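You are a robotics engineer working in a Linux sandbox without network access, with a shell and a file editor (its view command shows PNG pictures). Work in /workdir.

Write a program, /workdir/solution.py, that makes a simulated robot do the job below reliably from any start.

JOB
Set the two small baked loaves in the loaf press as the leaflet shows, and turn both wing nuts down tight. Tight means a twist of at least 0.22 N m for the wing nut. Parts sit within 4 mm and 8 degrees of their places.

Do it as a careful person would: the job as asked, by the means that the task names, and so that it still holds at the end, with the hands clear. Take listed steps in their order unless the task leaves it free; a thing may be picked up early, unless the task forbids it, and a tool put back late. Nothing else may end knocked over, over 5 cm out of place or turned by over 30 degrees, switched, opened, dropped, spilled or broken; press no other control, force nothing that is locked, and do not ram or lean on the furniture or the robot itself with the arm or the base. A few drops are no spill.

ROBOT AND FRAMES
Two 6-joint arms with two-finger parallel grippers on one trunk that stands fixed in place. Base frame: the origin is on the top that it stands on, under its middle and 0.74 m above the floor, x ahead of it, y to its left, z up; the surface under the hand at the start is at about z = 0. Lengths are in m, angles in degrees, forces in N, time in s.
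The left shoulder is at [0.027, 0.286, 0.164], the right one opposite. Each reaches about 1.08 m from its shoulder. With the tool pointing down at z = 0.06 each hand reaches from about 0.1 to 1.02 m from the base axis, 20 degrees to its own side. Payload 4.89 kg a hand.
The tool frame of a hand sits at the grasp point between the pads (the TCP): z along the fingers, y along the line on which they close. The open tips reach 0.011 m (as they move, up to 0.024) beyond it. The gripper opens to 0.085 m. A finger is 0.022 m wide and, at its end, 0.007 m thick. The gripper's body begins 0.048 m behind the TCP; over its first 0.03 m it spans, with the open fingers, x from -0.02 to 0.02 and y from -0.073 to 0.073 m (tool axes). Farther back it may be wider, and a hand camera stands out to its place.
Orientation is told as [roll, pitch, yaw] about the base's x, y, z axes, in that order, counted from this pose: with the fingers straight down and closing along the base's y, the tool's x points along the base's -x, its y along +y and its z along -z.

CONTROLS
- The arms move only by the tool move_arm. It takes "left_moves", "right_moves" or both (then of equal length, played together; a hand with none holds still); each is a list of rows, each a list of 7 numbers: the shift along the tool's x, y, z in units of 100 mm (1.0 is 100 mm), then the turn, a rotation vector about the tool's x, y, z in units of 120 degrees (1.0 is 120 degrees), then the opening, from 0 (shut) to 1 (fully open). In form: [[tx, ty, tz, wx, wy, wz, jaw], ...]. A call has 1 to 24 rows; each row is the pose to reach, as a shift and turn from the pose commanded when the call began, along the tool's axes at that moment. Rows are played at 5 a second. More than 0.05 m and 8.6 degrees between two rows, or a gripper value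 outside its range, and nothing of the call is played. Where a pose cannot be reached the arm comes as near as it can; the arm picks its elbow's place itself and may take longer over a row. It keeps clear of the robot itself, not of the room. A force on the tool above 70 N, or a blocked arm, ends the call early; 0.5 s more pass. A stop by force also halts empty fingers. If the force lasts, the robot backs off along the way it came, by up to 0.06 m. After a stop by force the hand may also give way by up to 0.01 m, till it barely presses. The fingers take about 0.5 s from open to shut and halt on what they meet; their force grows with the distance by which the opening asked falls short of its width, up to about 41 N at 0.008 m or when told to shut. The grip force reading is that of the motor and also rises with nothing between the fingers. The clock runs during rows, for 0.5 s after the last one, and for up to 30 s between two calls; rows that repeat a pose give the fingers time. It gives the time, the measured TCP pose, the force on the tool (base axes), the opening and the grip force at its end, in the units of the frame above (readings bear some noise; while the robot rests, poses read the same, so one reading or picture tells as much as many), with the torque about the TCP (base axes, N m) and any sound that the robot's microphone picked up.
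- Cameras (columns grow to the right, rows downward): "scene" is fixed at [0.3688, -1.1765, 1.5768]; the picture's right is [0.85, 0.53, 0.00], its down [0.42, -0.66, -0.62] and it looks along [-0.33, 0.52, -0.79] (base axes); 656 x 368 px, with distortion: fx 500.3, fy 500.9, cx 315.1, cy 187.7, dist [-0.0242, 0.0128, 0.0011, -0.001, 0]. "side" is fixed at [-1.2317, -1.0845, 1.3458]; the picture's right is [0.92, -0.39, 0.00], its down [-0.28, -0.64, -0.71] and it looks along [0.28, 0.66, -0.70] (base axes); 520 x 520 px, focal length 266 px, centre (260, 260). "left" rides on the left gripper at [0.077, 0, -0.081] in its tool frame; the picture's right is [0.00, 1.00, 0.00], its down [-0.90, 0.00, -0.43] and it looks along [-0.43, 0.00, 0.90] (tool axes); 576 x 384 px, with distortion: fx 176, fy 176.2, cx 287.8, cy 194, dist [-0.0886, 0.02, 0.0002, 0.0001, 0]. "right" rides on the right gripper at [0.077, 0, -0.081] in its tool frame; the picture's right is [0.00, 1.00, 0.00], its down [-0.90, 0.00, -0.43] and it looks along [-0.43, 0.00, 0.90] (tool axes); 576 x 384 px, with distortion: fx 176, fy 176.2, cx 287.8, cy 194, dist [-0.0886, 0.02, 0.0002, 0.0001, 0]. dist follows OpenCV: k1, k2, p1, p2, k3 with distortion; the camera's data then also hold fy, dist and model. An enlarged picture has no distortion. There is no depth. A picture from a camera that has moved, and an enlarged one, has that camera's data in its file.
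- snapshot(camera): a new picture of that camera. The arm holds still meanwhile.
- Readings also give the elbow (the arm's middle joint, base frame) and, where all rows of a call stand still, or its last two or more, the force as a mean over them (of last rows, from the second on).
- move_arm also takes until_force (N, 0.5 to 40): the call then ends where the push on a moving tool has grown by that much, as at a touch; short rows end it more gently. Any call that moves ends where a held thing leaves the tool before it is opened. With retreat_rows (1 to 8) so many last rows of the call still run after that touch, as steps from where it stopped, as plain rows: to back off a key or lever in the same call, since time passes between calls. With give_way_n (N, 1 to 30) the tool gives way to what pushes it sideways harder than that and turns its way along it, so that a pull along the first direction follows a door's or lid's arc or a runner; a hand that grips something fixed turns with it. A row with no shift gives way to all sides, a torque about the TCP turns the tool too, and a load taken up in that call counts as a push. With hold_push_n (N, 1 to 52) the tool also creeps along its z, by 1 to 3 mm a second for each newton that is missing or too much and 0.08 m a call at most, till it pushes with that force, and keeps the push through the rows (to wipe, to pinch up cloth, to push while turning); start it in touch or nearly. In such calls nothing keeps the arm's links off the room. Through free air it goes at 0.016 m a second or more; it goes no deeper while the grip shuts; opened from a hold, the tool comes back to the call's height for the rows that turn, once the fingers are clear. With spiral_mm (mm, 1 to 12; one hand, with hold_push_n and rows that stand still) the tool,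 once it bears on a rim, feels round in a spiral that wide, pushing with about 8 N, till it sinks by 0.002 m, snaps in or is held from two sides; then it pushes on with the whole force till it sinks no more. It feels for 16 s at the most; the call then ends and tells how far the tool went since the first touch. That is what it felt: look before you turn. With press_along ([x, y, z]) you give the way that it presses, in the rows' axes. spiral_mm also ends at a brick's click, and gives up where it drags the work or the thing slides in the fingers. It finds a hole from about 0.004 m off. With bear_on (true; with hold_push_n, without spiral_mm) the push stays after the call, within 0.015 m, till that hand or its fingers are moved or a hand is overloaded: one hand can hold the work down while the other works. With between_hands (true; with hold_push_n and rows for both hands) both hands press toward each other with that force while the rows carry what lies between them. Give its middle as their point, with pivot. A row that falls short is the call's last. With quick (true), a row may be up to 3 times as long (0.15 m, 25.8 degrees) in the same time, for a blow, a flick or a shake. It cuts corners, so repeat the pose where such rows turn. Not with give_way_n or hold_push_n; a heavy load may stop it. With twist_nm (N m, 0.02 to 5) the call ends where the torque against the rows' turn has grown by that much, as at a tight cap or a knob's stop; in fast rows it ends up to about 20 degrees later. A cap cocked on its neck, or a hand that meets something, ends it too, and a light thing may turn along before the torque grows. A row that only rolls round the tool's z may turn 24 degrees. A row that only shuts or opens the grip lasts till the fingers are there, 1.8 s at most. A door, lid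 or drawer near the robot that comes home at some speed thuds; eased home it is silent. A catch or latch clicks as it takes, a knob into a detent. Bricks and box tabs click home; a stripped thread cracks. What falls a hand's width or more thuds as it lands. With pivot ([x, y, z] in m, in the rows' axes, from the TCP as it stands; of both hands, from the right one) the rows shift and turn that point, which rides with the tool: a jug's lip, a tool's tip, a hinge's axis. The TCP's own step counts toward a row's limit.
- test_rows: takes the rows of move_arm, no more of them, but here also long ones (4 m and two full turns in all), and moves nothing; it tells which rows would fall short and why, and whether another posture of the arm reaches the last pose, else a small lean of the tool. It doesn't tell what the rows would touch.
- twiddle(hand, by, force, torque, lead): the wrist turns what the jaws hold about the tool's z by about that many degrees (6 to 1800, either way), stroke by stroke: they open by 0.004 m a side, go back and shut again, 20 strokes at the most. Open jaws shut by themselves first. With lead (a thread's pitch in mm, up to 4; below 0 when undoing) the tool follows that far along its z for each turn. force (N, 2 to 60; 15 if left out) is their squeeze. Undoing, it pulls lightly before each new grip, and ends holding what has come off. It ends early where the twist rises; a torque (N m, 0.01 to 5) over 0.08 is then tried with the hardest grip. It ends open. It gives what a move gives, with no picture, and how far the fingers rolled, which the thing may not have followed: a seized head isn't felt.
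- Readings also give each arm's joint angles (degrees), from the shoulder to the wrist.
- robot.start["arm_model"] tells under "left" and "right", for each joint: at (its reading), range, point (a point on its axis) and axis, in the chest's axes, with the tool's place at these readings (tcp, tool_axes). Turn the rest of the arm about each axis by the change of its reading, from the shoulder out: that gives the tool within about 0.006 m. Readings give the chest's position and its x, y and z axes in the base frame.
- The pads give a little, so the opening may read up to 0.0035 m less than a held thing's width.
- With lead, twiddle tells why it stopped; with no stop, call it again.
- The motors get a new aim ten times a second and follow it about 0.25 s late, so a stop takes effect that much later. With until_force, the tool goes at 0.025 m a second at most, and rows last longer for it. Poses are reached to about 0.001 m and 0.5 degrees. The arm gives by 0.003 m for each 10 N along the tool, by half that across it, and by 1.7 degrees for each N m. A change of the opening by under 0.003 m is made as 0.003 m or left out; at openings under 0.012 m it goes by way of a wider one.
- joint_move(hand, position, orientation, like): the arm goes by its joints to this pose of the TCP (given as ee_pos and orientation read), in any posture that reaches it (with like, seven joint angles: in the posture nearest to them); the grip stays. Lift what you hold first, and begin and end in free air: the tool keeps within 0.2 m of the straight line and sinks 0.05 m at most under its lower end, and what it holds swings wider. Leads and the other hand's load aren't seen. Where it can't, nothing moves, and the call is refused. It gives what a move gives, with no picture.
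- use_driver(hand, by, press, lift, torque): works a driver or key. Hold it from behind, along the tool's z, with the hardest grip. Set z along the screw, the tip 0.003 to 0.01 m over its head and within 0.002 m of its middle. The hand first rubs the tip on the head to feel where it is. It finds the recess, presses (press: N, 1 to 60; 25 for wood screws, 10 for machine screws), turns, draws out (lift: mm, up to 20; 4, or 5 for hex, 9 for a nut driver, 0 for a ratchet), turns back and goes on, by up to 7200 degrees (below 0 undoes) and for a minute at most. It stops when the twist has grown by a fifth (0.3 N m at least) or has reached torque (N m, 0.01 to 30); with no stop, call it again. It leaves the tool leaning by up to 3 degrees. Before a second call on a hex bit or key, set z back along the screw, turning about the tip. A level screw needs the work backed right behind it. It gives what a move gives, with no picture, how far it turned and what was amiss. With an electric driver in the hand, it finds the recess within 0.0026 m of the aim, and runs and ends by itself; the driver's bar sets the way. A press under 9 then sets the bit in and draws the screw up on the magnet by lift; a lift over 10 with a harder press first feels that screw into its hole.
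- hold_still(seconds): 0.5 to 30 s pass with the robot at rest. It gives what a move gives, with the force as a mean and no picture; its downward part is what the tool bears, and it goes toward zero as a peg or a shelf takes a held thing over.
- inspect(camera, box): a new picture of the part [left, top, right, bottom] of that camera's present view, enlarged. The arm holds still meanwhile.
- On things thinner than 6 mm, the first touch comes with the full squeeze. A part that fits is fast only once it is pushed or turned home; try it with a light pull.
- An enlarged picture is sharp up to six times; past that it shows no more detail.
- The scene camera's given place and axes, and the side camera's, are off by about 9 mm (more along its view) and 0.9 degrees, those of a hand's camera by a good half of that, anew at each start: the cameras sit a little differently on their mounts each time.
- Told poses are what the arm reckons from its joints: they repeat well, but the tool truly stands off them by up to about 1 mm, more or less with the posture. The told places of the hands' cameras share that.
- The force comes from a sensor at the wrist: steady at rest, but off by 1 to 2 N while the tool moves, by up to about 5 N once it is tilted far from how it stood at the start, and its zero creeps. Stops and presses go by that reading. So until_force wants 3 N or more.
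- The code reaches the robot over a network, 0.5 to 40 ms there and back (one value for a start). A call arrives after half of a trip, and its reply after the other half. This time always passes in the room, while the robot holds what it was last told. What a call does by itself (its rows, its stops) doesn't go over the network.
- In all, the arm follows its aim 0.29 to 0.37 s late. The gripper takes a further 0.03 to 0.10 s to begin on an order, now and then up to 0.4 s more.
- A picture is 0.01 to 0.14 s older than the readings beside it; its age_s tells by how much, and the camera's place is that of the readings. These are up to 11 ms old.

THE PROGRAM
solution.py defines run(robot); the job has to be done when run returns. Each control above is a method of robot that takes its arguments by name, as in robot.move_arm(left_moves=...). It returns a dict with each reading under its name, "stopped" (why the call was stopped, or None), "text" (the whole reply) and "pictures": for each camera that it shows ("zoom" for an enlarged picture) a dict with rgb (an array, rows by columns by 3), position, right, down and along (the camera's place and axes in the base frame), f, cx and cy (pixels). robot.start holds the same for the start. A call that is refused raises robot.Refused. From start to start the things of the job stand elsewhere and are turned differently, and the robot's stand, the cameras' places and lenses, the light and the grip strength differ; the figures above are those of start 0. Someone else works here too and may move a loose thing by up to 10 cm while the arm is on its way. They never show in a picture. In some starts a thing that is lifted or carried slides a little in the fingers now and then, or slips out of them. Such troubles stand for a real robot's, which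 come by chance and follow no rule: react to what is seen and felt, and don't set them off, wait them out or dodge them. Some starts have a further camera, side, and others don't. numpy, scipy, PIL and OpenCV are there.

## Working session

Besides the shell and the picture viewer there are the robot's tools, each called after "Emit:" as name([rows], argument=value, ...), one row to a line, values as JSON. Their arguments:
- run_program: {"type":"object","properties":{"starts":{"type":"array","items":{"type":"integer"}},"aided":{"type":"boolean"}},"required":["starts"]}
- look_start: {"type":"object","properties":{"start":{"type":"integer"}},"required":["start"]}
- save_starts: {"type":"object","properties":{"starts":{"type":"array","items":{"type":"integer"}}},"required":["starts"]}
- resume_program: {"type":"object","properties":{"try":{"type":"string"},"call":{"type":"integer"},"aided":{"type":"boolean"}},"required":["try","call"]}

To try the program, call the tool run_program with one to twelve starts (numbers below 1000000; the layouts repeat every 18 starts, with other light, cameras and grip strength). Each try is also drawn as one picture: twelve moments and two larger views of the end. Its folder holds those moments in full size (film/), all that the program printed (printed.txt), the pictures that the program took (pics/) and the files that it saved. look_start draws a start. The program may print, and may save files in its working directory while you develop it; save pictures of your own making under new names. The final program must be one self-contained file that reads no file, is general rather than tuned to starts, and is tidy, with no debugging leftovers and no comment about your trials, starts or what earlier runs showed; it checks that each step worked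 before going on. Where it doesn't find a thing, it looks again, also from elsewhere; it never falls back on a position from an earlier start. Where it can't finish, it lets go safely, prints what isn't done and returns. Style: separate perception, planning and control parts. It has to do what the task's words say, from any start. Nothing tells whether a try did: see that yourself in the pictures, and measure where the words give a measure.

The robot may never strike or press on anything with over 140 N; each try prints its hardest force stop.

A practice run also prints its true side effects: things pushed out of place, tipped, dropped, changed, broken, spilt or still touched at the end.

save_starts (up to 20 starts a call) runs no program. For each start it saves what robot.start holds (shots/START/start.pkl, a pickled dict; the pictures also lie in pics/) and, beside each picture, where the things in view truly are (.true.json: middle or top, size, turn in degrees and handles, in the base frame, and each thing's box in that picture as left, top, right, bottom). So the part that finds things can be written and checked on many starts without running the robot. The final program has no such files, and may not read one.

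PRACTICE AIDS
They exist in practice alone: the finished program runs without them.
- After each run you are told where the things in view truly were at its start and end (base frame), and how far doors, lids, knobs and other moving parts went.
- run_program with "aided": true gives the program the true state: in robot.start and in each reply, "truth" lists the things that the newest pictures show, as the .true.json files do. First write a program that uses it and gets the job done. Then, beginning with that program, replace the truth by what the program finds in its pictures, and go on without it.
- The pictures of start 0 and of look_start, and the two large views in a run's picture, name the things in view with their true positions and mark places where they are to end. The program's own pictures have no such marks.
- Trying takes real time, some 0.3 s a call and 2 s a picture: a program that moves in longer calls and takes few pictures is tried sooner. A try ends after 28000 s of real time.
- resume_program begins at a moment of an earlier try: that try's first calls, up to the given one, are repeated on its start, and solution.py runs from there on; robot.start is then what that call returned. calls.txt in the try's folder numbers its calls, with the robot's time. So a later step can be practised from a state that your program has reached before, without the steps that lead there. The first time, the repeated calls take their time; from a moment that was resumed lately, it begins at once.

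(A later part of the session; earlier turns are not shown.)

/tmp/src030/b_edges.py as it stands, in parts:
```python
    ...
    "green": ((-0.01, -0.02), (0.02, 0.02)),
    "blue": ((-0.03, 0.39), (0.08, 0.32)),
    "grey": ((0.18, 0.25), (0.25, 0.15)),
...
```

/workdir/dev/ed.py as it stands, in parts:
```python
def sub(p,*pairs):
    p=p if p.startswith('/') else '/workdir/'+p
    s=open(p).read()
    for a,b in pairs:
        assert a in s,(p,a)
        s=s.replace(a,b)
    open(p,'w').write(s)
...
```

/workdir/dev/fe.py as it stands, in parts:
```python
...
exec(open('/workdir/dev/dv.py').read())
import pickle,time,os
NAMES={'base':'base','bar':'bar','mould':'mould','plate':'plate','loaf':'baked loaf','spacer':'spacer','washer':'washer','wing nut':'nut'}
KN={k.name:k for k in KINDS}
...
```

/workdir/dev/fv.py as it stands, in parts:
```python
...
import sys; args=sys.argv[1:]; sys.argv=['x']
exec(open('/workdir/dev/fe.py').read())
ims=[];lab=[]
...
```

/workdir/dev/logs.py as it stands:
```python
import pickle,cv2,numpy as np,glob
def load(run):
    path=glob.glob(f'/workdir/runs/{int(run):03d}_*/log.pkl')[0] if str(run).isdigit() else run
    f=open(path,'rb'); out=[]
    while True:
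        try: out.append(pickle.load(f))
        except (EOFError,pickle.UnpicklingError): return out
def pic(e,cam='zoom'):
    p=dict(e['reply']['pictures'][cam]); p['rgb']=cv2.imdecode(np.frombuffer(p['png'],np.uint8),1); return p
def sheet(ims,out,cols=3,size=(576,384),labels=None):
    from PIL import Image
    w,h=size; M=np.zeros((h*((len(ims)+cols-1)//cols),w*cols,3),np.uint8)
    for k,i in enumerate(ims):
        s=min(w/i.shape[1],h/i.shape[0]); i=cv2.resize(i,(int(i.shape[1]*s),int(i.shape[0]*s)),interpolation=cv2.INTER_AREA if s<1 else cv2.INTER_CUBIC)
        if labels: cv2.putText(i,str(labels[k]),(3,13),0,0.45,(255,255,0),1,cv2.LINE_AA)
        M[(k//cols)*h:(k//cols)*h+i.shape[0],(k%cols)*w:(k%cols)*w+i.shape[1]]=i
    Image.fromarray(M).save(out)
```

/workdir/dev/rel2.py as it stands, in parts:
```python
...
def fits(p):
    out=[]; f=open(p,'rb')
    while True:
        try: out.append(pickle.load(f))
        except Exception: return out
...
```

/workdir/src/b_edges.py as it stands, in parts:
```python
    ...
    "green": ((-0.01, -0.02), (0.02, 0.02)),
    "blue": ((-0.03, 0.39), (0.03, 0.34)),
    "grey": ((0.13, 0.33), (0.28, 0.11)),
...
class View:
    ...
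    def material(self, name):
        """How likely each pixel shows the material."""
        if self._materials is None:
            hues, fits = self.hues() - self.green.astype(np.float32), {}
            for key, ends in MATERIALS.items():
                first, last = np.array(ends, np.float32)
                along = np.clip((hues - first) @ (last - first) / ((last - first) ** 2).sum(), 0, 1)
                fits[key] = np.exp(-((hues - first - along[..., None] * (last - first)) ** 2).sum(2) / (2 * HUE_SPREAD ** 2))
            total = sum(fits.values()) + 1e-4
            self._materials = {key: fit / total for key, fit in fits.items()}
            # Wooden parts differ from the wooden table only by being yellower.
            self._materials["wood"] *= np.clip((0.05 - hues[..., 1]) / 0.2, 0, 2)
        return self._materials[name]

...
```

```bash
cd /workdir; wc -l /tmp/o1.txt /tmp/o2.txt; tail -n1 /tmp/o1.txt /tmp/o2.txt; cat src/w_screwing.py src/s_arms.py
```

```text
  89 /tmp/o1.txt
  29 /tmp/o2.txt
 118 total
==> /tmp/o1.txt <==
030_start98 3 _search_round mould 37s ['OFF mould at [385. 106.  46.] e[-1.1 -0.6  0.3] tilt 9/171'] 

==> /tmp/o2.txt <==
017_start57 0 survey all 26s [] 


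class Screwing:
    """Turns a wing nut down its stud in half turns, and then tight."""
    PITCH = 1.25 * MM
    DROP = 7 * MM                 # from the first thread down to the washer
    OPENING = 54 * MM
    SEATED, TIGHT = 0.12, 0.5    # N m; the second is well over what the job asks, and does not yet drag the base
    MOST_STROKES, FORK_SWEEP = 16, 87

    def __init__(self, handler, seat):
        self.handler, self.mover, self.arms = handler, handler.mover, handler.arms
        self.seat = seat
        self.seated = self.tight = False

    @property
    def nut(self):
        return self.seat.thing

    @property
    def axis(self):
        """The frame of the nut when it is down."""
        return self.seat.pose @ shift(z=-self.DROP)

    @property
    def height(self):
        return (inverse(self.axis) @ self.nut.pose)[2, 3]

    @property
    def yaw(self):
        return heading((inverse(self.axis) @ self.nut.pose)[:3, 0])

    def _tool(self, grip, yaw):
        return self.axis @ shift(z=max(self.height, 0.0)) @ turn(EZ, yaw) @ grip.tool

    def _wings_near(self, yaw):
        return yaw + (self.yaw - yaw + 90) % 180 - 90

    def _look(self):
        """Corrects the places of the base and of the nut on its stud."""
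        view = self.handler.surveyor.look(self.handler.hand, around(NUT, self.nut.pose, 25 * MM))
        self.handler.measure_host(self.seat, view)
        hold = belief([0.7 * MM, 0.7 * MM, 2 * MM], [1, 1, 15])
        guesses = [self.axis @ shift(z=self.height + rise) @ turn(EZ, self.yaw + yaw) for rise in (0, 3 * MM) for yaw in range(0, 180, 20)]
        fit = max((self.handler.scene.fitted(self.nut, [view], guess, 3 * MM, hold) for guess in guesses), key=lambda fit: fit.score)
        if fit.score < NUT.least_score:
            if self.height > self.DROP - 2 * MM:  # not yet on the thread, it may have come off
                self.nut.lost, self.nut.placed, self.seat.thing = True, False, None
            raise Setback("a wing nut is not seen on its stud")
        self.nut.pose = fit.pose

    def _stand_at_wings(self, grip, opening, yaws, sweep):
        """Brings open fingers down round the nut. Returns the yaws of the tool and of the end of its free turn."""
        frame = self.axis @ shift(z=max(self.height, 0.0))
        for hand, first in self.handler.planner.turnings(frame, grip, opening, yaws, sweep)[:12]:
            self.mover.park(other(hand))
            self.handler.hand, self.arms.opening[hand] = hand, opening
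            yaw = self._wings_near(first - 89)
            above = moved(self._tool(grip, yaw), 0.035 * EZ)
            if self.mover.way(hand, above, [self._tool(grip, a) for a in [yaw, *np.linspace(first, first - sweep, 4)]]):
                break
        else:
            raise Setback("no hand has room to turn a wing nut")
        self.mover.travel(hand, above)
        self.handler.measure_base()
        self._look()
        if abs(self._wings_near(yaw) - yaw) > 15:
            raise Setback("a wing nut stands otherwise than was planned for")
        yaw = self._wings_near(yaw)
        self.arms.go(hand, moved(self._tool(grip, yaw), 0.025 * EZ))
        if self.mover.feel(hand, self._tool(grip, yaw), 6, 5 * MM):
            raise Setback("the fingers met something on the way to a wing nut")
        return yaw, first - sweep

    def _turn(self, grip, first, last, step, **options):
        yaws = np.linspace(first, last, int(np.ceil(abs(last - first) / step)) + 2)[1:]
        return self.arms.play(self.handler.hand, [self._tool(grip, yaw) for yaw in yaws], **options)

    def _leave(self):
        self.mover.slide(self.handler.hand, 0.035 * EZ)
        self.arms.settle(self.handler.hand)
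        self._look()

    def run_down(self):
        """Turns the nut by its wing tips until it meets the washer. The first strokes press it onto the thread."""
        yaw, last = self._stand_at_wings(SCREWING_GRIP, self.OPENING, range(0, 360, 15), 180)
        hand, pressed = self.handler.hand, 2 * (self.height > self.DROP - 2.5 * MM)
        for stroke in range(self.MOST_STROKES):
            self.arms.set_jaws(hand, 0.0)
            if abs(self.arms.gap(hand) - SCREWING_GRIP.width) > 4 * MM:
                raise Setback("a wing nut is not between the fingers")
            options = {"hold_push_n": 5} if stroke < pressed else {"twist_nm": self.SEATED}
            stopped = self._turn(SCREWING_GRIP, yaw, last, 8, **options)
            lower = max(self.height - self.PITCH * (yaw - last) / 360, 0.0)
            wings = heading((inverse(self.axis) @ self.arms.pose(hand) @ inverse(SCREWING_GRIP.tool))[:3, 0])
            self.nut.pose = self.axis @ shift(z=lower) @ turn(EZ, wings)
            self.arms.set_jaws(hand, self.OPENING)
            if stopped:
                break
            yaw = last + 180
            self._turn(SCREWING_GRIP, wings, yaw, 8)
        self._leave()
        self.seated = bool(stopped) and self.height < 2 * MM
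        if not self.seated:
            raise Setback("a wing nut does not come down on its washer")

    def tighten(self):
        """Turns the nut on in small steps, with its wings between the fingers as in a fork, until it is tight."""
        yaw, last = self._stand_at_wings(FORK_GRIP, FORK_GRIP.width, (self.yaw, self.yaw + 180), self.FORK_SWEEP)
        hand = self.handler.hand
        self.arms.rest()
        zero, twist = self.arms.torque(hand)[2], 0.0
        for step in itertools.chain([24], itertools.repeat(2)):
            if twist >= self.TIGHT or yaw - step < last or self._turn(FORK_GRIP, yaw, yaw - step, 6):
                break
            yaw, twist = yaw - step, self.arms.torque(hand)[2] - zero
        self._turn(FORK_GRIP, yaw, yaw + 18, 6)
        self._leave()
        self.tight = twist >= self.TIGHT and self.height < 2 * MM
        if not self.tight:
            self.seated = twist > self.SEATED
            raise Setback("a wing nut is not yet tight")


# ======================================================================================
# Control: moving the arms and taking pictures
# ======================================================================================

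class Setback(Exception):
    """Something has not worked out, and may be tried again."""


class Unfinished(Exception):
    """A step of the job cannot be done."""


class Arms:
    """Both arms. Keeps the latest readings, and the poses and openings that were commanded."""
    ROWS_PER_CALL, RESUMPTIONS = 24, 6

    def __init__(self, robot):
        self.robot, self.reading = robot, robot.start
        self.aim = {hand: self.pose(hand) for hand in HANDS}
        self.opening = {hand: min(self.gap(hand), FULL_OPENING) for hand in HANDS}

    def pose(self, hand):
        rotation = Rotation.from_euler("xyz", self.reading[f"{hand}_orientation"], degrees=True).as_matrix()
        return pose(rotation, self.reading[f"{hand}_ee_pos"]) @ DOWN

    def gap(self, hand):
        return self.reading[f"{hand}_finger_gap"]

    def squeeze(self, hand):
        return self.reading[f"{hand}_grip_force"]

    def force(self, hand):
        return np.array(self.reading[f"{hand}_contact_force"])

    def torque(self, hand):
        return np.array(self.reading[f"{hand}_ft_torque"])

    def play(self, hand, path, **options):
        """Plays a list of tool poses. Returns why it was stopped, or None.

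        The robot may take a light grip for a lost one; the move then goes on.
        """
        resumptions = 0
        while path:
            calls = -(-len(path) // self.ROWS_PER_CALL)
            rows = path[:len(path) // calls]
            stopped, done = self._call(hand, rows, options), len(rows)
            if stopped:
                resumptions += 1
                if "left the tool" not in stopped or self.opening[hand] == 0 or resumptions > self.RESUMPTIONS:
                    return stopped
                done = np.argmin([distance(T, self.aim[hand]) / ROW_STEP + turn_between(T, self.aim[hand]) / ROW_TURN for T in rows])
            path = path[done:]
        return None

    def can_play(self, hand, path):
        """Whether the robot itself expects to reach each of a few poses, one after the other."""
        try:
            reply = self.robot.test_rows(**self._rows(hand, path))
        except self.robot.Refused:
            return True
        return "every row is in reach" in reply["text"]

    def _call(self, hand, path, options):
        try:
            self.reading = self.robot.move_arm(**self._rows(hand, path), **options)
        except self.robot.Refused as refusal:
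            raise Setback(f"the robot refused a move: {refusal}") from refusal
        stopped, now = self.reading["stopped"], self.pose(hand)
        slack = 1 if "out of reach" in self.reading["text"] else 4
        if stopped and "on the row's line" in stopped:
            self.aim[hand] = nearest_on_path([self.aim[hand]] + path, now)
        elif stopped or "hold_push_n" in options:
            self.aim[hand] = now
        elif distance(now, path[-1]) > 3 * MM * slack or turn_between(now, path[-1]) > 1.5 * slack:
            self.aim[hand] = now
            raise Setback(f"the {hand} hand fell short of its aim")
        else:
            self.aim[hand] = path[-1]
        return stopped

    def _rows(self, hand, path):
        """The rows for a list of tool poses. Their turns count on past a half turn, as the wrist does."""
        rows, turned = [], np.zeros(3)
        for T in path:
            step = inverse(self.aim[hand]) @ T
            vector = np.degrees(rotation_vector(step))
            turned = min((vector + laps * 360 * unit(vector) for laps in (0, -1, 1)), key=lambda v: np.linalg.norm(v - turned))
            rows.append(np.r_[step[:3, 3] / 0.1, turned / 120, self.opening[hand] / FULL_OPENING].tolist())
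        return {f"{hand}_moves": rows}

    def go(self, hand, target, step=0.03, **options):
        """Moves the tool straight to a pose."""
        return self.play(hand, straight(self.aim[hand], target, step), **options)

    def set_jaws(self, hand, opening):
        self.opening[hand] = float(np.clip(opening, 0, FULL_OPENING))
        return self.play(hand, [self.aim[hand]])

    def rest(self, seconds=0.5):
        self.reading = self.robot.hold_still(seconds=seconds)

    def settle(self, hand):
        """Lets a free hand come to rest, and corrects the record of its commanded pose."""
        self.rest()
        self.aim[hand] = blend(self.aim[hand], self.pose(hand), [0.4])[0]


class HandCamera:
    """The camera on one hand, with the mount that places it on the tool."""
    SHARP_ZOOM = 6

    def __init__(self, arms, hand):
        self.arms, self.hand = arms, hand
        picture = arms.robot.start["pictures"][hand]
        self.size = np.array(picture["rgb"].shape[1::-1])
        self.lens = np.array([[picture["f"], 0, picture["cx"]], [0, picture.get("fy", picture["f"]), picture["cy"]], [0, 0, 1]])
        self.distortion = np.array(picture.get("dist", np.zeros(5)), float)
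        self.mount = inverse(arms.pose(hand)) @ pose(self._told_axes(picture), picture["position"])
        self.told_mount, self.green = self.mount, np.array(PLAIN_GREEN)

    @staticmethod
    def _told_axes(picture):
        return Rotation.from_matrix(np.array([picture["right"], picture["down"], picture["along"]]).T).as_matrix()

    def enlarge(self, middle, zoom):
        """A view of the part of the picture round a pixel."""
        half = self.size / 2 / np.clip(zoom, 1, self.SHARP_ZOOM)
        middle = np.clip(middle, half, self.size - half)
        box = np.round(np.r_[middle - half, middle + half]).astype(int).tolist()
        picture = self.arms.robot.inspect(camera=self.hand, box=box)["pictures"]["zoom"]
        tool = pose(self._told_axes(picture) @ self.told_mount[:3, :3].T, self.arms.pose(self.hand)[:3, 3])
        return View(picture["rgb"], picture["f"], (picture["cx"] - 0.5, picture["cy"] - 0.5), tool, self.mount)

    def _pixel_box(self, points, border):
        local = transform(inverse(self.arms.pose(self.hand) @ self.mount), points)
        local[:, 2] = np.maximum(local[:, 2], 0.02)
        local[:, :2] = np.clip(local[:, :2], -2 * local[:, 2:], 2 * local[:, 2:])
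        pixels = cv2.projectPoints(local, np.zeros(3), np.zeros(3), self.lens, self.distortion)[0][:, 0]
        return np.clip(pixels.min(0) - border, 0, self.size), np.clip(pixels.max(0) + border, 0, self.size)

    def look_at(self, points, tiles=1):
        """The most enlarged view that shows all the points, stitched from tiles x tiles pictures."""
        low, high = self._pixel_box(points, border=5)
        span = np.maximum(high - low, 1) / tiles
        zoom = (self.size / (span + 6 * (tiles > 1))).min()
        views = [self.enlarge(low + span * (np.array(place) + 0.5), zoom) for place in np.ndindex(tiles, tiles)]
        view = views[0] if tiles == 1 else stitched(views)
        view.green = self.green
        view.add_screen(hand_shape(round(self.arms.gap(self.hand), 3)), view.tool)
        return view
```

```bash
cd /workdir; while pgrep -f "python3 dev/fe.p[y] 0" >/dev/null && [ $((++i)) -lt 100 ]; do sleep 5; done; pgrep -af "fe.py"; grep -v "\[\] *$" /tmp/o1.txt /tmp/o2.txt | cut -c13-260; wc -l /tmp/o1.txt /tmp/o2.txt
```

```text
030_start91 29 _search_round base 6s ['LOST base true [210.  49.  78.] t1'] 
030_start91 47 _search_round base 4s ['LOST base true [202.  52.  78.] t4'] 
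030_start91 52 _search_round base 5s ['LOST base true [201.  53.  78.] t4'] 
030_start92 1 _search_round loaf 1s ['OFF loaf at [ 80. -18.  40.] e[ -2.  -16.   19.9] tilt 90/0'] 
030_start94 0 survey all 79s ['OFF spacer at [198. 305.  28.] e[6.5 1.2 8.1] tilt 85/30'] 
030_start94 3 _search_round spacer 16s ['OFF spacer at [243. -83. 114.] e[ 2.2  0.7 -9.3] tilt 14/1'] 
030_start96 0 survey all 115s ['OFF spacer at [192. 239.  21.] e[ 1.2 -0.4  1. ] tilt 89/27'] 
030_start97 0 survey all 80s ['OFF spacer at [92. 92. 19.] e[-0.6  0.2 -1. ] tilt 72/26'] 
030_start98 0 survey all 55s ['OFF mould at [370. 190.  39.] e[ 0.1 -0.2 -0.2] tilt 180/0'] 
030_start98 3 _search_round mould 37s ['OFF mould at [385. 106.  46.] e[-1.1 -0.6  0.3] tilt 9/171'] 
032_start116 0 survey all 93s ['OFF plate at [ 496. -362.    8.] e[ -0.7   0.7 -18.8] tilt 172/0'] 
032_start120 1 _search_round base 84s [] ['GONE bar', 'GONE plate?', 'GONE plate', 'GONE loaf', 'GONE loaf', 'GONE spacer', 'GONE washer', 'GONE washer', 'GONE wing nut?', 'GONE wing nut']
027_start58 0 survey all 78s ['OFF spacer at [199. 306.  29.] e[7.1 1.7 9.2] tilt 84/30'] 
027_start63 1 search mould 13s [] ['GONE washer']
027_start63 2 search mould 18s ['LOST mould true [476. 222.  47.] t76'] ['GONE washer?']
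 111 /tmp/o1.txt
  37 /tmp/o2.txt
 148 total
```

```bash
cd /workdir; tail -n2 /tmp/o1.txt; cat dev/dv.py; grep -n "SEARCH\|refit\|>>>" runs/030_start98/notes.txt | head -12; cat > /tmp/old.py <<'EOF'
import sys; sys.argv[0]='fe.py'
src=open('/workdir/dev/fe.py').read().replace("import pickle,time,os","import pickle,time,os\nMATERIALS.update(blue=((-0.03, 0.39), (0.08, 0.32)),grey=((0.18, 0.25), (0.25, 0.15)))")
exec(src)
EOF
export OMP_NUM_THREADS=1 OPENBLAS_NUM_THREADS=1; python3 /tmp/old.py 030_start98:0,3 032_start116:0 030_start91:29,47,52
```

```text
032_start121 2 _examine base 1s [] 
032_start123 0 survey all 76s [] 
import sys; sys.path.insert(0,'/workdir/dev')
import glob
for _f in sorted(glob.glob('/workdir/src/[a-z]_*.py')): exec(compile(open(_f).read(),_f,'exec'))
from logs import *
np.set_printoptions(precision=4,suppress=True,linewidth=200)
R0=np.diag([-1.,1,-1])
def rpy2R(o): return Rotation.from_euler('xyz',o,degrees=True).as_matrix()@R0
def told(p):
    u,_,v=np.linalg.svd(np.array([p['right'],p['down'],p['along']]).T); return pose(u@v,p['position'])
def shots(L):
    prev=L[0]['reply']; out=[]
    for e in L:
        if 'left_ee_pos' in e['reply']: prev=e['reply']
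        if e['name']=='inspect':
            p=pic(e); h=e['kw']['camera']
            out.append(dict(n=e['n'],tag=e['tag'],hand=h,pic=p,told=told(p),ee=pose(rpy2R(prev[h+'_orientation']),prev[h+'_ee_pos']) if h in('left','right') else None,gap=prev.get(h+'_finger_gap'),truth=e['reply'].get('truth'),box=e['kw']['box']))
    return out
def draw(view,items,scale=1,crop=None):
    im=cv2.resize(view.rgb,None,fx=scale,fy=scale,interpolation=cv2.INTER_CUBIC)
    for k,(shape,T) in enumerate(items):
        P=transform(T,shape.outline(transform(inverse(T),view.eye))[0]); P=P[view.sees(P)]
        for u in (view.project(P)[0]+0.5)*scale-0.5: cv2.circle(im,tuple(np.round(u*16).astype(int)),12,[(255,0,0),(0,0,255),(255,0,255)][k%3],-1,cv2.LINE_AA,4)
    return im
def ortho(view,T,ext,res=0.1e-3,grid=5):
    """rectify onto plane z=0 of frame T; ext in mm (x0,x1,y0,y1); y up"""
    xs=np.arange(ext[0]*1e-3,ext[1]*1e-3,res); ys=np.arange(ext[3]*1e-3,ext[2]*1e-3,-res)
    X,Y=np.meshgrid(xs,ys); im=sample(view.rgb,view.project(transform(T,np.stack([X,Y,0*X],-1)))[0])
    if grid:
        for x in range(int(np.ceil(ext[0]/grid))*grid,int(ext[1])+1,grid):
            for y in range(int(np.ceil(ext[2]/grid))*grid,int(ext[3])+1,grid):
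                u,v=int(round((x-ext[0])*1e-3/res)),int(round((ext[3]-y)*1e-3/res)); cv2.drawMarker(im,(u,v),(255,0,0),0,5)
                if y==int(np.ceil(ext[2]/grid))*grid: cv2.putText(im,str(x),(u-8,im.shape[0]-4),0,0.35,(255,255,0),1,cv2.LINE_AA)
                if x==int(np.ceil(ext[0]/grid))*grid: cv2.putText(im,str(y),(1,v+4),0,0.35,(255,255,0),1,cv2.LINE_AA)
    return im
_t=np.radians(25.5)
MOUNT0=pose(np.array([[0,1,0],[-np.cos(_t),0,-np.sin(_t)],[-np.sin(_t),0,np.cos(_t)]]).T,[0.077,0,-0.081])
def camof(s,c,mode='ee'):
    C=s['told']
    if mode=='ee': C=pose(C[:3,:3]@MOUNT0[:3,:3].T,s['ee'][:3,3])@MOUNT0
    return C@nudged(np.eye(4),c)
def viewof(s,c,mode='ee',off=-0.5):
    return View(s['pic']['rgb'],s['pic']['f'],(s['pic']['cx']+off,s['pic']['cy']+off),camof(s,c,mode),np.eye(4))
def adjust(items,c,free_cam=True,mode='ee',widths=(2,1,.6,.4,.3,.3),off=-0.5,fscale=False):
    """items: dict(make,dims,free,T,hold(6 sigmas),shots)"""
    from scipy.spatial import cKDTree
    c=c.copy(); extra=np.zeros(3)
    for width in widths:
        n=9+sum(6+len(i['free']) for i in items); N=np.zeros((n,n)); b=np.zeros(n); k=9; res=[]
        N[:6,:6]+=np.eye(6)*(1 if free_cam else 1e18); N[6:9,6:9]+=np.eye(3)*(1e-3 if fscale else 1e18)
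        for it in items:
            sh=it['make'](**it['dims']); pert=[it['make'](**{**it['dims'],f:it['dims'][f]+0.02}) for f in it['free']]; T=it['T']; m_=6+len(pert); rr=[]
            for s in it['shots']:
                v=viewof(s,c,mode,off); v.centre=v.centre+extra[:2]; v.f*=1+extra[2]; v.blockers=it.get('block',lambda s:[])(s)
                m=EdgeMatch(v,sh,T,(2.5*width+.5)*MM)
                if not m.count: continue
                P,g,w,way,sc=m.pull(T,width*MM); C=v.camera; J=np.zeros((len(g),n))
                J[:,:6]=np.c_[-way@C[:3,:3],-np.cross(P-C[:3,3],way)@C[:3,:3]]
                J[:,6:8]=m.normals*m.scale[:,None]; J[:,8]=((m.pixels-v.centre)*m.normals).sum(1)*m.scale
                J[:,k:k+6]=np.c_[way,np.cross(P-T[:3,3],way)]
                for j,ps in enumerate(pert):
                    Q=ps.outline(transform(inverse(T),v.eye))[0]; d,ix=cKDTree(Q).query(m.local)
                    D=(Q[ix]-m.local)/0.02; D[d>0.1e-3]=0; J[:,k+6+j]=((D@T[:3,:3].T)*way).sum(1)
                N+=J.T*w@J*1e7; b+=J.T*w@g*1e7; rr.append(sc.mean())
            res.append(np.round(rr,2))
            N[k:k+6,k:k+6]+=np.diag(1/np.square(it.get('hold',[.01,.01,.01,1e-6,1e-6,.1]))); N[k+6:k+m_,k+6:k+m_]+=np.eye(m_-6)*1; k+=m_
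        x=np.linalg.solve(N,b); c+=x[:6]; extra+=x[6:9]; k=9
        for it in items:
            it['T']=nudged(it['T'],x[k:k+6])
            for j,f in enumerate(it['free']): it['dims'][f]+=float(x[k+6+j])
            k+=6+len(it['free'])
    print('cam',c[:3]*1e3,np.degrees(c[3:]),extra)
    for it,r in zip(items,res): print(it['make'].__name__,it['T'][:3,3]*1e3,round(heading(it['T'][:3,0]),2),{k:round(v,2) for k,v in it['dims'].items()},r)
    return c
3:  113 #85   fit refit base 0.61 seen0.65 d [-0.5  0.  -0.3 -0.2  0.1  0. ] err[-0.3 -0.2  0.5] yaw0.4 tilt5.4/5
5:  119 #89   fit refit base 0.63 seen0.46 d [ 0.1  0.5  0.5  0.1 -0.  -0. ] err[-0.1  0.2  1. ] yaw0.3 tilt5.4/5
6:  119 #89   fit refit base 0.62 seen0.56 d [-0.  -0.2 -0.2 -0.2  0.1 -0. ] err[-0.1  0.3  0.8] yaw0.3 tilt5.3/5
13:  137 #107   fit refit base 0.62 seen0.63 d [-0.2 -0.1  0.6 -0.2  0.   0. ] err[-1.1  0.3  0.5] yaw0.1 tilt0.2/0
17:  155 #123   fit refit mould 0.60 seen1.00 d [-0.2  0.5 -0.1 -0.   0.   0.3] err[-0.1 -0.1 -0.6] yaw-0.5 tilt0.2/0
19:  161 #127   fit refit mould 0.56 seen1.00 d [ 0.   0.  -0.1 -0.   0.   0.6] err[-0.1 -0.  -0.6] yaw0.1 tilt0.2/0
20:  161 #127   fit refit mould 0.57 seen1.00 d [-0.1 -0.1 -0.1 -0.   0.  -0.4] err[-0.1 -0.1 -0.7] yaw-0.3 tilt0.3/0
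31:  201 #154   fit refit mould 0.59 seen1.00 d [-0.1 -0.7 -0.  -0.1 -0.  -0.2] err[ 0.  -1.  -0.2] yaw-0.3 tilt179.8/0
33:  206 #158   fit refit mould 0.58 seen1.00 d [-0.6  0.7  0.3  0.1 -0.  -0.2] err[-0.6 -0.2  0.1] yaw-0.5 tilt179.8/0
34:  206 #158   fit refit mould 0.56 seen1.00 d [ 0.5 -0.3  0.   0.  -0.   0.4] err[-0.1 -0.5  0.1] yaw-0.1 tilt179.8/0
44:  251 #191   fit refit mould 0.30 seen1.00 d [ 1.3  0.5  0.2  0.3 -0.   0.3] err[ 0.5 -1.4  0.1] yaw-80.2 tilt89.6/90
45:  251 #191 >>> Setback: a mould is not where it was.
030_start98 0 survey all 101s ['OFF mould at [370. 190.  39.] e[ 0.1 -0.2 -0.2] tilt 180/0'] 
030_start98 3 _search_round mould 20s ['OFF mould at [385. 106.  46.] e[-1.1 -0.6  0.3] tilt 9/171'] 
032_start116 0 survey all 82s ['OFF plate at [ 496. -362.    8.] e[ -0.7   0.7 -18.8] tilt 172/0'] 
030_start91 29 _search_round base 1s [] 
030_start91 47 _search_round base 2s [] 
030_start91 52 _search_round base 2s [] 
```

```bash
cd /workdir; cat > /tmp/e4.py <<'EOF'
exec(open('/workdir/dev/ed.py').read())
sub('src/b_edges.py',('"blue": ((-0.03, 0.39), (0.03, 0.34))','"blue": ((-0.03, 0.39), (0.08, 0.32))'),
('''            total = sum(fits.values()) + 1e-4
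''','''            total = sum(fits.values()) - np.minimum(fits["blue"], fits["grey"]) + 1e-4  # glare makes these two look alike
'''))
EOF
python3 /tmp/e4.py; export OMP_NUM_THREADS=1 OPENBLAS_NUM_THREADS=1; (python3 dev/fe.py 030_start91:29,47,52 032_start124:0,1 >/tmp/o1.txt &); python3 dev/fv.py 030_start98:0:mould:370,190,39 030_start98:3:mould:385,106,46 032_start116:0:plate:497,-363,27; cat /tmp/o1.txt
```

```text
030_start98:0:mould:370,190,39 [(np.float64(0.89), [483.0, 227.0, 38.0], 0), (np.float64(0.69), [370.0, 190.0, 39.0], 180), (np.float64(0.67), [370.0, 190.0, 39.0], 0), (np.float64(0.22), [465.0, -219.0, 39.0], 0), (np.float64(0.21), [482.0, -356.0, 39.0], 0)]
   true [([483.0, 228.0, 39.0], 0), ([370.0, 190.0, 39.0], 0)]
030_start98:3:mould:385,106,46 [(np.float64(0.58), [249.0, -3.0, 60.0], 0), (np.float64(0.57), [385.0, 106.0, 46.0], 9), (np.float64(0.42), [388.0, 109.0, 39.0], 180), (np.float64(0.39), [262.0, 49.0, 154.0], 85), (np.float64(0.37), [388.0, 108.0, 39.0], 0)]
   true [([249.0, -4.0, 57.0], 0), ([360.0, 197.0, 58.0], 90), ([386.0, 107.0, 46.0], 171)]
032_start116:0:plate:497,-363,27 [(np.float64(0.72), [473.0, -210.0, 27.0], 0), (np.float64(0.71), [496.0, -362.0, 8.0], 172), (np.float64(0.67), [497.0, -363.0, 26.0], 0), (np.float64(0.52), [471.0, -208.0, 27.0], 149), (np.float64(0.16), [384.0, 515.0, 14.0], 0)]
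   true [([473.0, -210.0, 27.0], 0), ([497.0, -363.0, 27.0], 0)]
030_start91 29 _search_round base 1s [] 
030_start91 47 _search_round base 2s [] 
030_start91 52 _search_round base 2s [] 
032_start124 0 survey all 97s [] 
032_start124 1 _search_round base 34s [] ['GONE washer', 'GONE wing nut']
```

View /tmp/s.png

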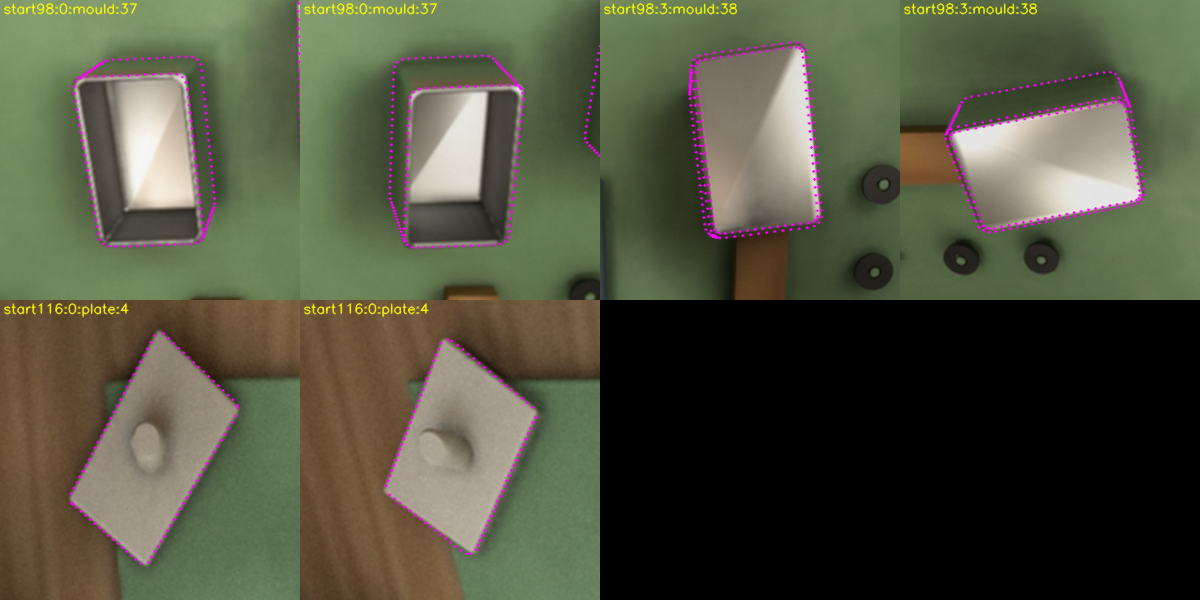

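```bash
cd /workdir; sed -n 1,103p src/c_shapes.py; sed -n 18,132p src/b_edges.py
```

```text
# ======================================================================================
# The parts of the loaf press. Each has its origin under its middle and x along its length.
# Their measures are in millimetres.
# ======================================================================================

STUD_X, SHOULDER_Z, STUD_TOP_Z = 125, 100, 136.5
SEAT_X, SEAT_Z = 52, 18
RIDGES = [ridge for side, end in itertools.product((-1, 1), repeat=2) for ridge in (  # length, width, bottom, top, x and y
    (3, 66, 17, 22, side * SEAT_X + end * 48.5, 0), *((35, 3, 17, 22, side * SEAT_X + end * 29.5, y) for y in (-31.5, 31.5)))]


def block(length, width, bottom, top, x=0.0, y=0.0, inset=0.0):
    """Corners of a box given in millimetres."""
    dx, dy = length / 2 - inset, width / 2 - inset
    return MM * np.array(list(itertools.product((x - dx, x + dx), (y - dy, y + dy), (bottom + inset, top - inset))))


def ring(diameter, z, x=0.0, sides=32):
    """Points of a level circle given in millimetres."""
    a = np.arange(sides) * 2 * np.pi / sides
    return MM * np.c_[x + diameter / 2 * np.cos(a), diameter / 2 * np.sin(a), np.full(sides, z)]


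def drum(diameter, bottom, top, x=0.0):
    return np.vstack([ring(diameter, bottom, x), ring(diameter, top, x)])


def rounded_oblong(length, width, radius, z):
    """Points of a level rectangle with round corners given in millimetres."""
    return MM * np.array([(sx * (length / 2 - radius) + radius * np.cos(a), sy * (width / 2 - radius) + radius * np.sin(a), z)
                          for k, (sx, sy) in enumerate(((1, 1), (-1, 1), (-1, -1), (1, -1)))
                          for a in np.radians(90 * k + np.array([0, 30, 60, 90]))])


def tube_shape(diameter, bore, height, spacing):
    shape = Shape(spacing).add_solid(drum(diameter, 0, height))
    return shape.add_loop(ring(bore, height, sides=20), EZ).add_loop(ring(bore, 0, sides=20), -EZ)


def base_shape():
    shape = Shape(7 * MM).add_solid(block(290, 100, 0, 18, inset=3), 3 * MM, creases=False)
    for ridge in RIDGES:
        shape.add_solid(block(*ridge))
    for x in (-STUD_X, STUD_X):
        shape.add_solid(drum(15, 18, SHOULDER_Z, x))
    shape.spacing = 2 * MM
    for x in (-STUD_X, STUD_X):
        shape.add_solid(np.vstack([drum(7.8, SHOULDER_Z, STUD_TOP_Z - 2, x), ring(5.7, STUD_TOP_Z, x)]))
    return shape


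def bar_shape():
    shape = Shape(5 * MM).add_solid(block(284, 32, 0, 14))
    for x in (-STUD_X, STUD_X):
        shape.add_loop(ring(10, 14, x, 16), EZ).add_loop(ring(10, 0, x, 16), -EZ)
    return shape


def mould_shape():
    outer = np.vstack([rounded_oblong(91.5, 57.5, 6, z) for z in (0, 54)])
    return Shape(4 * MM).add_solid(outer).add_loop(rounded_oblong(86.7, 53.3, 3.5, 54), EZ)


def mould_walls():
    """The mould as a hollow thing, with the edges inside it."""
    shape = Shape(4 * MM).add_solid(block(88, 54, 0, 2.5), edges=False)
    for side in (-1, 1):
        shape.add_solid(block(88, 2, 0, 54, y=side * 27.7), edges=False).add_solid(block(2, 54, 0, 54, x=side * 44.6), edges=False)
    floor = block(84, 50.4, 4, 4)[[0, 2, 6, 4]]
    for corner in floor:
        shape.add_edge(corner, corner + 48 * MM * EZ, -np.sign(corner[0]) * EX, -np.sign(corner[1]) * EY)
    return shape.add_loop(floor, EZ)


def plate_shape():
    shape = Shape(3 * MM).add_solid(block(83, 49, 0, 8, inset=1.7), 1.7 * MM, creases=False)
    return shape.add_solid(np.vstack([drum(16, 8, 25.4), ring(12, 29)]))


WING = [(7, 2.6), (18.7, 6.2), (21, 16.8), (20.6, 18.8), (19, 20.2), (14, 21.1), (12, 20.2), (7, 11.8)]


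def nut_shape():
    shape = tube_shape(17, 8.7, 12, 1.5 * MM)
    for side in (-1, 1):
        shape.add_solid(MM * np.array([(side * x, y, z) for x, z in WING for y in (-1.85, 1.85)]))
    return shape


@functools.lru_cache(128)
def hand_shape(gap):
    """The fingers and the palm at an opening, as far as they can block the hand camera's sight."""
    y, z = gap / 2 / MM, finger_reach(gap) / MM
    shape = Shape(1).add_solid(block(40, 60, -110, -48), edges=False)
    for side in (-1, 1):
        pieces = [block(23, 8, z - 38, z + 0.5, y=y + 3.8), block(16, 14, z - 42, z - 6, y=y + 7),
                  np.vstack([block(40, 16, z - 50, z - 37, y=y + 9), block(30, 14, z - 58, z - 44, y=y + 27),
                             block(40, 66, -92, -80, y=36)])]
        for corners in pieces:
            shape.add_solid(corners * [1, side, 1], edges=False)
    return shape
class Shape:
    """A rigid thing as a union of convex solids, with sample points along its edges."""

    def __init__(self, spacing):
        self.spacing = spacing
        self.solids, self.pieces = [], []  # the face planes and the corners of each solid
        self.samples = np.zeros((0, 15))  # point, tangent, two face normals, crease, rounding, solid

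    def add_edge(self, a, b, normal_1, normal_2, crease=True, rounding=0.0, solid=-1):
        count = max(1, round(np.linalg.norm(b - a) / self.spacing))
        rest = np.r_[unit(b - a), normal_1, normal_2, crease, rounding, solid]
        points = a + (b - a) * ((np.arange(count) + 0.5) / count)[:, None]
        self.samples = np.vstack([self.samples, np.c_[points, np.tile(rest, (count, 1))]])

    def add_solid(self, corners, rounding=0.0, creases=True, edges=True):
        """Adds the hull of the corners, grown by the rounding radius."""
        corners = np.asarray(corners, float)
        hull = ConvexHull(corners)
        normals = hull.equations[:, :3]
        for i, neighbours in enumerate(hull.neighbors if edges else ()):
            for j in neighbours[neighbours > i]:
                bend = angle(normals[i], normals[j])
                if bend > 0.5:
                    a, b = corners[np.intersect1d(hull.simplices[i], hull.simplices[j])]
                    self.add_edge(a, b, normals[i], normals[j], creases and bend > 35, rounding, len(self.solids))
        self.solids.append(np.unique(np.round(hull.equations - [0, 0, 0, 0.7 * rounding], 6), axis=0))
        self.pieces.append(corners + 0.8 * rounding * np.sign(corners - corners.mean(0)))
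        return self

    @property
    def corners(self):
        return np.vstack(self.pieces)

    def face_points(self, parts=8):
        """Points spread over the faces of the solids."""
        weights = np.array([(i, j, parts - i - j) for i in range(parts + 1) for j in range(parts + 1 - i)]) / parts
        return np.vstack([weights @ piece[face] for piece in self.pieces for face in ConvexHull(piece).simplices])

    def add_loop(self, points, normal):
        """Adds a closed line drawn on a face, such as the mouth of a hole."""
        for a, b in zip(points, np.roll(points, -1, 0)):
            self.add_edge(a, b, normal, normal)
        return self

    def outline(self, eye, self_hiding=True):
        """Points and tangents of the edges seen from the eye, all in the shape's frame."""
        s = self.samples
        sight = eye - s[:, :3]
        front_1, front_2 = (s[:, 6:9] * sight).sum(1) > 0, (s[:, 9:12] * sight).sum(1) > 0
        seen = (front_1 != front_2) | (front_1 & front_2 & (s[:, 12] > 0))
        s, sight, rim = s[seen], sight[seen], (front_1 != front_2)[seen]
        outward = unit(s[:, 6:9] + s[:, 9:12])
        across = unit(np.cross(s[:, 3:6], sight))
        across *= np.sign((across * outward).sum(1))[:, None]
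        points = s[:, :3] + s[:, 13:14] * np.where(rim[:, None], across, outward)
        if self_hiding and len(self.solids) > 1:
            free = ~self.hides(eye, points, own=s[:, 14])
            points, s = points[free], s[free]
        return points, s[:, 3:6]

    def hides(self, eye, points, margin=-0.2 * MM, own=None):
        """Which of the points the solids hide from the eye."""
        hidden = np.zeros(len(points), bool)
        for index, planes in enumerate(self.solids):
            outside = planes[:, :3] @ eye + planes[:, 3] - margin
            rate = (points - eye) @ planes[:, :3].T
            with np.errstate(divide="ignore", invalid="ignore"):
                crossing = -outside / rate
            enter = np.where(rate < 0, crossing, 0).max(1)
            leave = np.where(rate >= 0, crossing, 1).min(1)
            hit = np.maximum(enter, 0) < np.minimum(leave, 1)
            hidden |= hit if own is None else hit & (own != index)
        return hidden


class View:
    """An undistorted picture from a hand camera, and what is known to block its sight."""

    def __init__(self, rgb, f, centre, tool, mount, filled=None):
        self.rgb, self.f, self.centre = rgb, f, np.array(centre)
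        self.tool, self.camera = tool, tool @ mount
        self.size = np.array(rgb.shape[1::-1])
        self.filled = np.pad(np.ones(self.size[::-1] - 6, bool), 3) if filled is None else filled
        self.screens = []   # (shape, pose) of what stands in front of all else: the hand, the leaflet
        self.blockers = []  # (shape, pose) of other things that may hide a part
        self.green = np.array(PLAIN_GREEN)  # the board's hue as this camera shows it
        self._blurred, self._materials, self._open = {}, None, None

    @property
    def eye(self):
        return self.camera[:3, 3]

    def project(self, points):
        """Pixel places and depths of points of the base frame."""
        local = (np.asarray(points) - self.eye) @ self.camera[:3, :3]
        depth = np.maximum(local[..., 2], 1e-3)
        return self.centre + self.f * local[..., :2] / depth[..., None], depth

    def covers(self, pixels):
        columns, rows = np.moveaxis(np.clip(np.rint(pixels), 0, self.size - 1).astype(int), -1, 0)
        return self.filled[rows, columns]

    def sees(self, points):
        seen = self.covers(self.project(points)[0])
        for shape, T in self.screens + self.blockers:
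            back = inverse(T)
            seen[seen] = ~shape.hides(transform(back, self.eye), transform(back, points[seen]), 0.5 * MM)
        return seen

    def blurred(self, blur):
        blur = 0.8 * 1.5 ** max(0, round(np.log(max(blur, 0.1) / 0.8) / np.log(1.5)))
        if blur not in self._blurred:
            self._blurred[blur] = cv2.GaussianBlur(self.rgb.astype(np.float32), (0, 0), blur) + 15
        return self._blurred[blur]
```

```bash
cd /workdir; sed -n 170,313p src/b_edges.py
```

```text
    def remount(self, mount):
        self.camera, self._open = self.tool @ mount, None

    def image_normals(self, points, tangents):
        pixels, depth = self.project(points)
        along = unit(self.project(points + tangents * 1e-4)[0] - pixels)
        return pixels, depth, np.stack([-along[..., 1], along[..., 0]], -1)


def stitched(views):
    """One view made of several enlargements that were taken from the same place."""
    f = np.mean([view.f for view in views])
    low = np.min([-view.centre * f / view.f for view in views], 0)
    high = np.max([(view.size - view.centre) * f / view.f for view in views], 0)
    size = tuple((high - low).astype(int).tolist())
    total, weight = np.zeros(size[::-1] + (3,), np.float32), np.zeros(size[::-1], np.float32)
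    for view in views:
        warp = np.c_[np.eye(2) * f / view.f, -low - view.centre * f / view.f]
        inner = np.pad(np.ones(view.size[::-1] - 4, np.float32), 2)
        share = cv2.warpAffine(cv2.distanceTransform(inner.astype(np.uint8), cv2.DIST_C, 3), warp, size)
        total += share[..., None] * cv2.warpAffine(view.rgb, warp, size, flags=cv2.INTER_CUBIC, borderMode=cv2.BORDER_REPLICATE)
        weight += share
    rgb = (total / np.maximum(weight, 1e-6)[..., None]).astype(np.uint8)
    tool = views[0].tool
    return View(rgb, f, -low, tool, inverse(tool) @ views[0].camera, ndimage.binary_erosion(weight > 0, iterations=3))


def sample(image, pixels):
    pixels = pixels.astype(np.float32)
    return cv2.remap(image, pixels[..., 0], pixels[..., 1], cv2.INTER_LINEAR, borderMode=cv2.BORDER_REPLICATE)


class EdgeMatch:
    """For each visible edge point of a shape, the strongest picture edges across it."""
    KEPT = 4
    HALF_STRENGTH = 0.06

    def __init__(self, view, shape, T, reach):
        local, tangents = shape.outline(transform(inverse(T), view.eye))
        points = transform(T, local)
        seen = view.sees(points)
        self.view, self.local, self.possible = view, local[seen], len(local)
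        self.count = len(self.local)
        if self.count == 0:
            return
        self.pixels, depth, self.normals = view.image_normals(points[seen], tangents[seen] @ T[:3, :3].T)
        self.scale = depth / view.f
        span = max(reach / np.median(self.scale), 4.0)
        step = max(0.75, span / 16)
        offsets = np.arange(-round(span / step) - 2, round(span / step) + 3) * step
        image = view.blurred(step)
        line = self.pixels[:, None] + offsets[:, None] * self.normals[:, None]
        along = (self.normals[:, ::-1] * [1, -1])[:, None] * max(1.5, 1.5 * step)
        profile = sum(sample(image, line + k * along) for k in (-1, 0, 1)) / 3
        slope = (profile[:, 2:] - profile[:, :-2]) / profile.mean(1, keepdims=True)
        grey = slope.mean(2, keepdims=True)
        strength = np.sqrt(grey[..., 0] ** 2 + 3 * ((slope - grey) ** 2).sum(2))
        before, peak, after = strength[:, :-2], strength[:, 1:-1], strength[:, 2:]
        height = peak - 0.7 * np.percentile(strength, 35, axis=1)[:, None]
        height = np.where((peak > before) & (peak >= after), np.maximum(height, 0), 0)
        place = offsets[2:-2] + step * 0.5 * (before - after) / np.minimum(before - 2 * peak + after, -1e-9)
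        best = np.argsort(-height, 1)[:, :self.KEPT]
        height = np.take_along_axis(height, best, 1)
        self.places = np.where(height > 0, np.take_along_axis(place, best, 1), 0)
        self.weights = height ** 2 / (height ** 2 + self.HALF_STRENGTH ** 2) * np.sqrt(height / (height[:, :1] + 1e-9))

    def pull(self, T, width):
        """Per point: the gap to the likeliest edge in metres, its weight, and the way to close it."""
        points = transform(T, self.local)
        pixels, _ = self.view.project(points)
        gaps = (self.places - ((pixels - self.pixels) * self.normals).sum(1)[:, None]) * self.scale[:, None]
        width = np.maximum(width, 0.8 * self.scale)[:, None]
        likely = self.weights * np.exp(-0.5 * (gaps / width) ** 2)
        total = likely.sum(1) + 1e-12
        lean = ((pixels - self.view.centre) * self.normals).sum(1) / self.view.f
        way = np.c_[self.normals, -lean] @ self.view.camera[:3, :3].T
        return points, (likely * gaps).sum(1) / total, total / (total + 0.15), way, likely.max(1)


@dataclass
class Fit:
    pose: np.ndarray
    score: float  # share of the visible edge points that lie on a picture edge
    seen: float   # share of the edge points that are in sight


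EDGE_NOISE = 0.5 * MM


def belief(shift_spread, turn_spread, axes=None):
    """Weights that hold a fit near its guess; the spreads count along the given axes."""
    axes = np.eye(3) if axes is None else axes[:3, :3]
    weights = np.zeros((6, 6))
    weights[:3, :3] = axes @ np.diag(np.ones(3) / np.square(shift_spread)) @ axes.T
    weights[3:, 3:] = axes @ np.diag(np.ones(3) / np.radians(turn_spread) ** 2) @ axes.T
    return weights


def fit_shape(shape, guess, views, reach=4 * MM, hold=None, finest=0.35 * MM):
    """Refines a pose, coarse to fine, until the shape's edges lie on the pictures' edges."""
    hold = belief(0.02, 20) if hold is None else hold
    T, width = guess, reach / 2
    for last in itertools.count():
        matches = [EdgeMatch(view, shape, T, 2.5 * width + 0.5 * MM) for view in views]
        possible = sum(m.possible for m in matches)
        matches = [m for m in matches if m.count]
        if sum(m.count for m in matches) < 8:
            return Fit(T, 0.0, 0.0)
        for _ in range(4):
            normal, right = hold.copy(), hold @ difference(guess, T)
            for match in matches:
                points, gaps, weights, way, _ = match.pull(T, width)
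                rows = np.c_[way, np.cross(points - T[:3, 3], way)]
                weighted = rows.T * weights / max(EDGE_NOISE, 0.5 * width) ** 2
                normal += weighted @ rows
                right += weighted @ gaps
            T = nudged(T, np.linalg.solve(normal, right))
        if width <= finest:
            support = np.concatenate([m.pull(T, 1.5 * finest)[4] for m in matches])
            return Fit(T, float(support.mean()), len(support) / possible)
        width = max(finest, width * 0.55)


def calibrated_mount(told, mount, views, shape, guess, hold):
    """Adjusts a camera's mount and a landmark's pose until all views agree. Also tells how well the worst one does."""
    T = guess
    for width in MM * np.array([8, 6, 5, 3, 2, 1.2, 0.8, 0.5, 0.4, 0.4]):
        normal, support = block_diag(belief(8 * MM, 0.8), hold), []
        right = normal @ np.r_[difference(told, mount), difference(guess, T)]
        for view in views:
            view.remount(mount)
            match = EdgeMatch(view, shape, T, 2.5 * width + 0.5 * MM)
            if match.count:
                points, gaps, weights, way, found = match.pull(T, width)
                tool_axes = view.tool[:3, :3]
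                rows = np.c_[-way @ tool_axes, -np.cross(points - view.eye, way) @ tool_axes, way, np.cross(points - T[:3, 3], way)]
                weighted = rows.T * weights / max(EDGE_NOISE, 0.5 * width) ** 2
                normal += weighted @ rows
                right += weighted @ gaps
                support.append(found.mean())
        step = np.linalg.solve(normal, right)
        mount, T = nudged(mount, step[:6]), nudged(T, step[6:])
    return mount, min(support, default=0.0)
```

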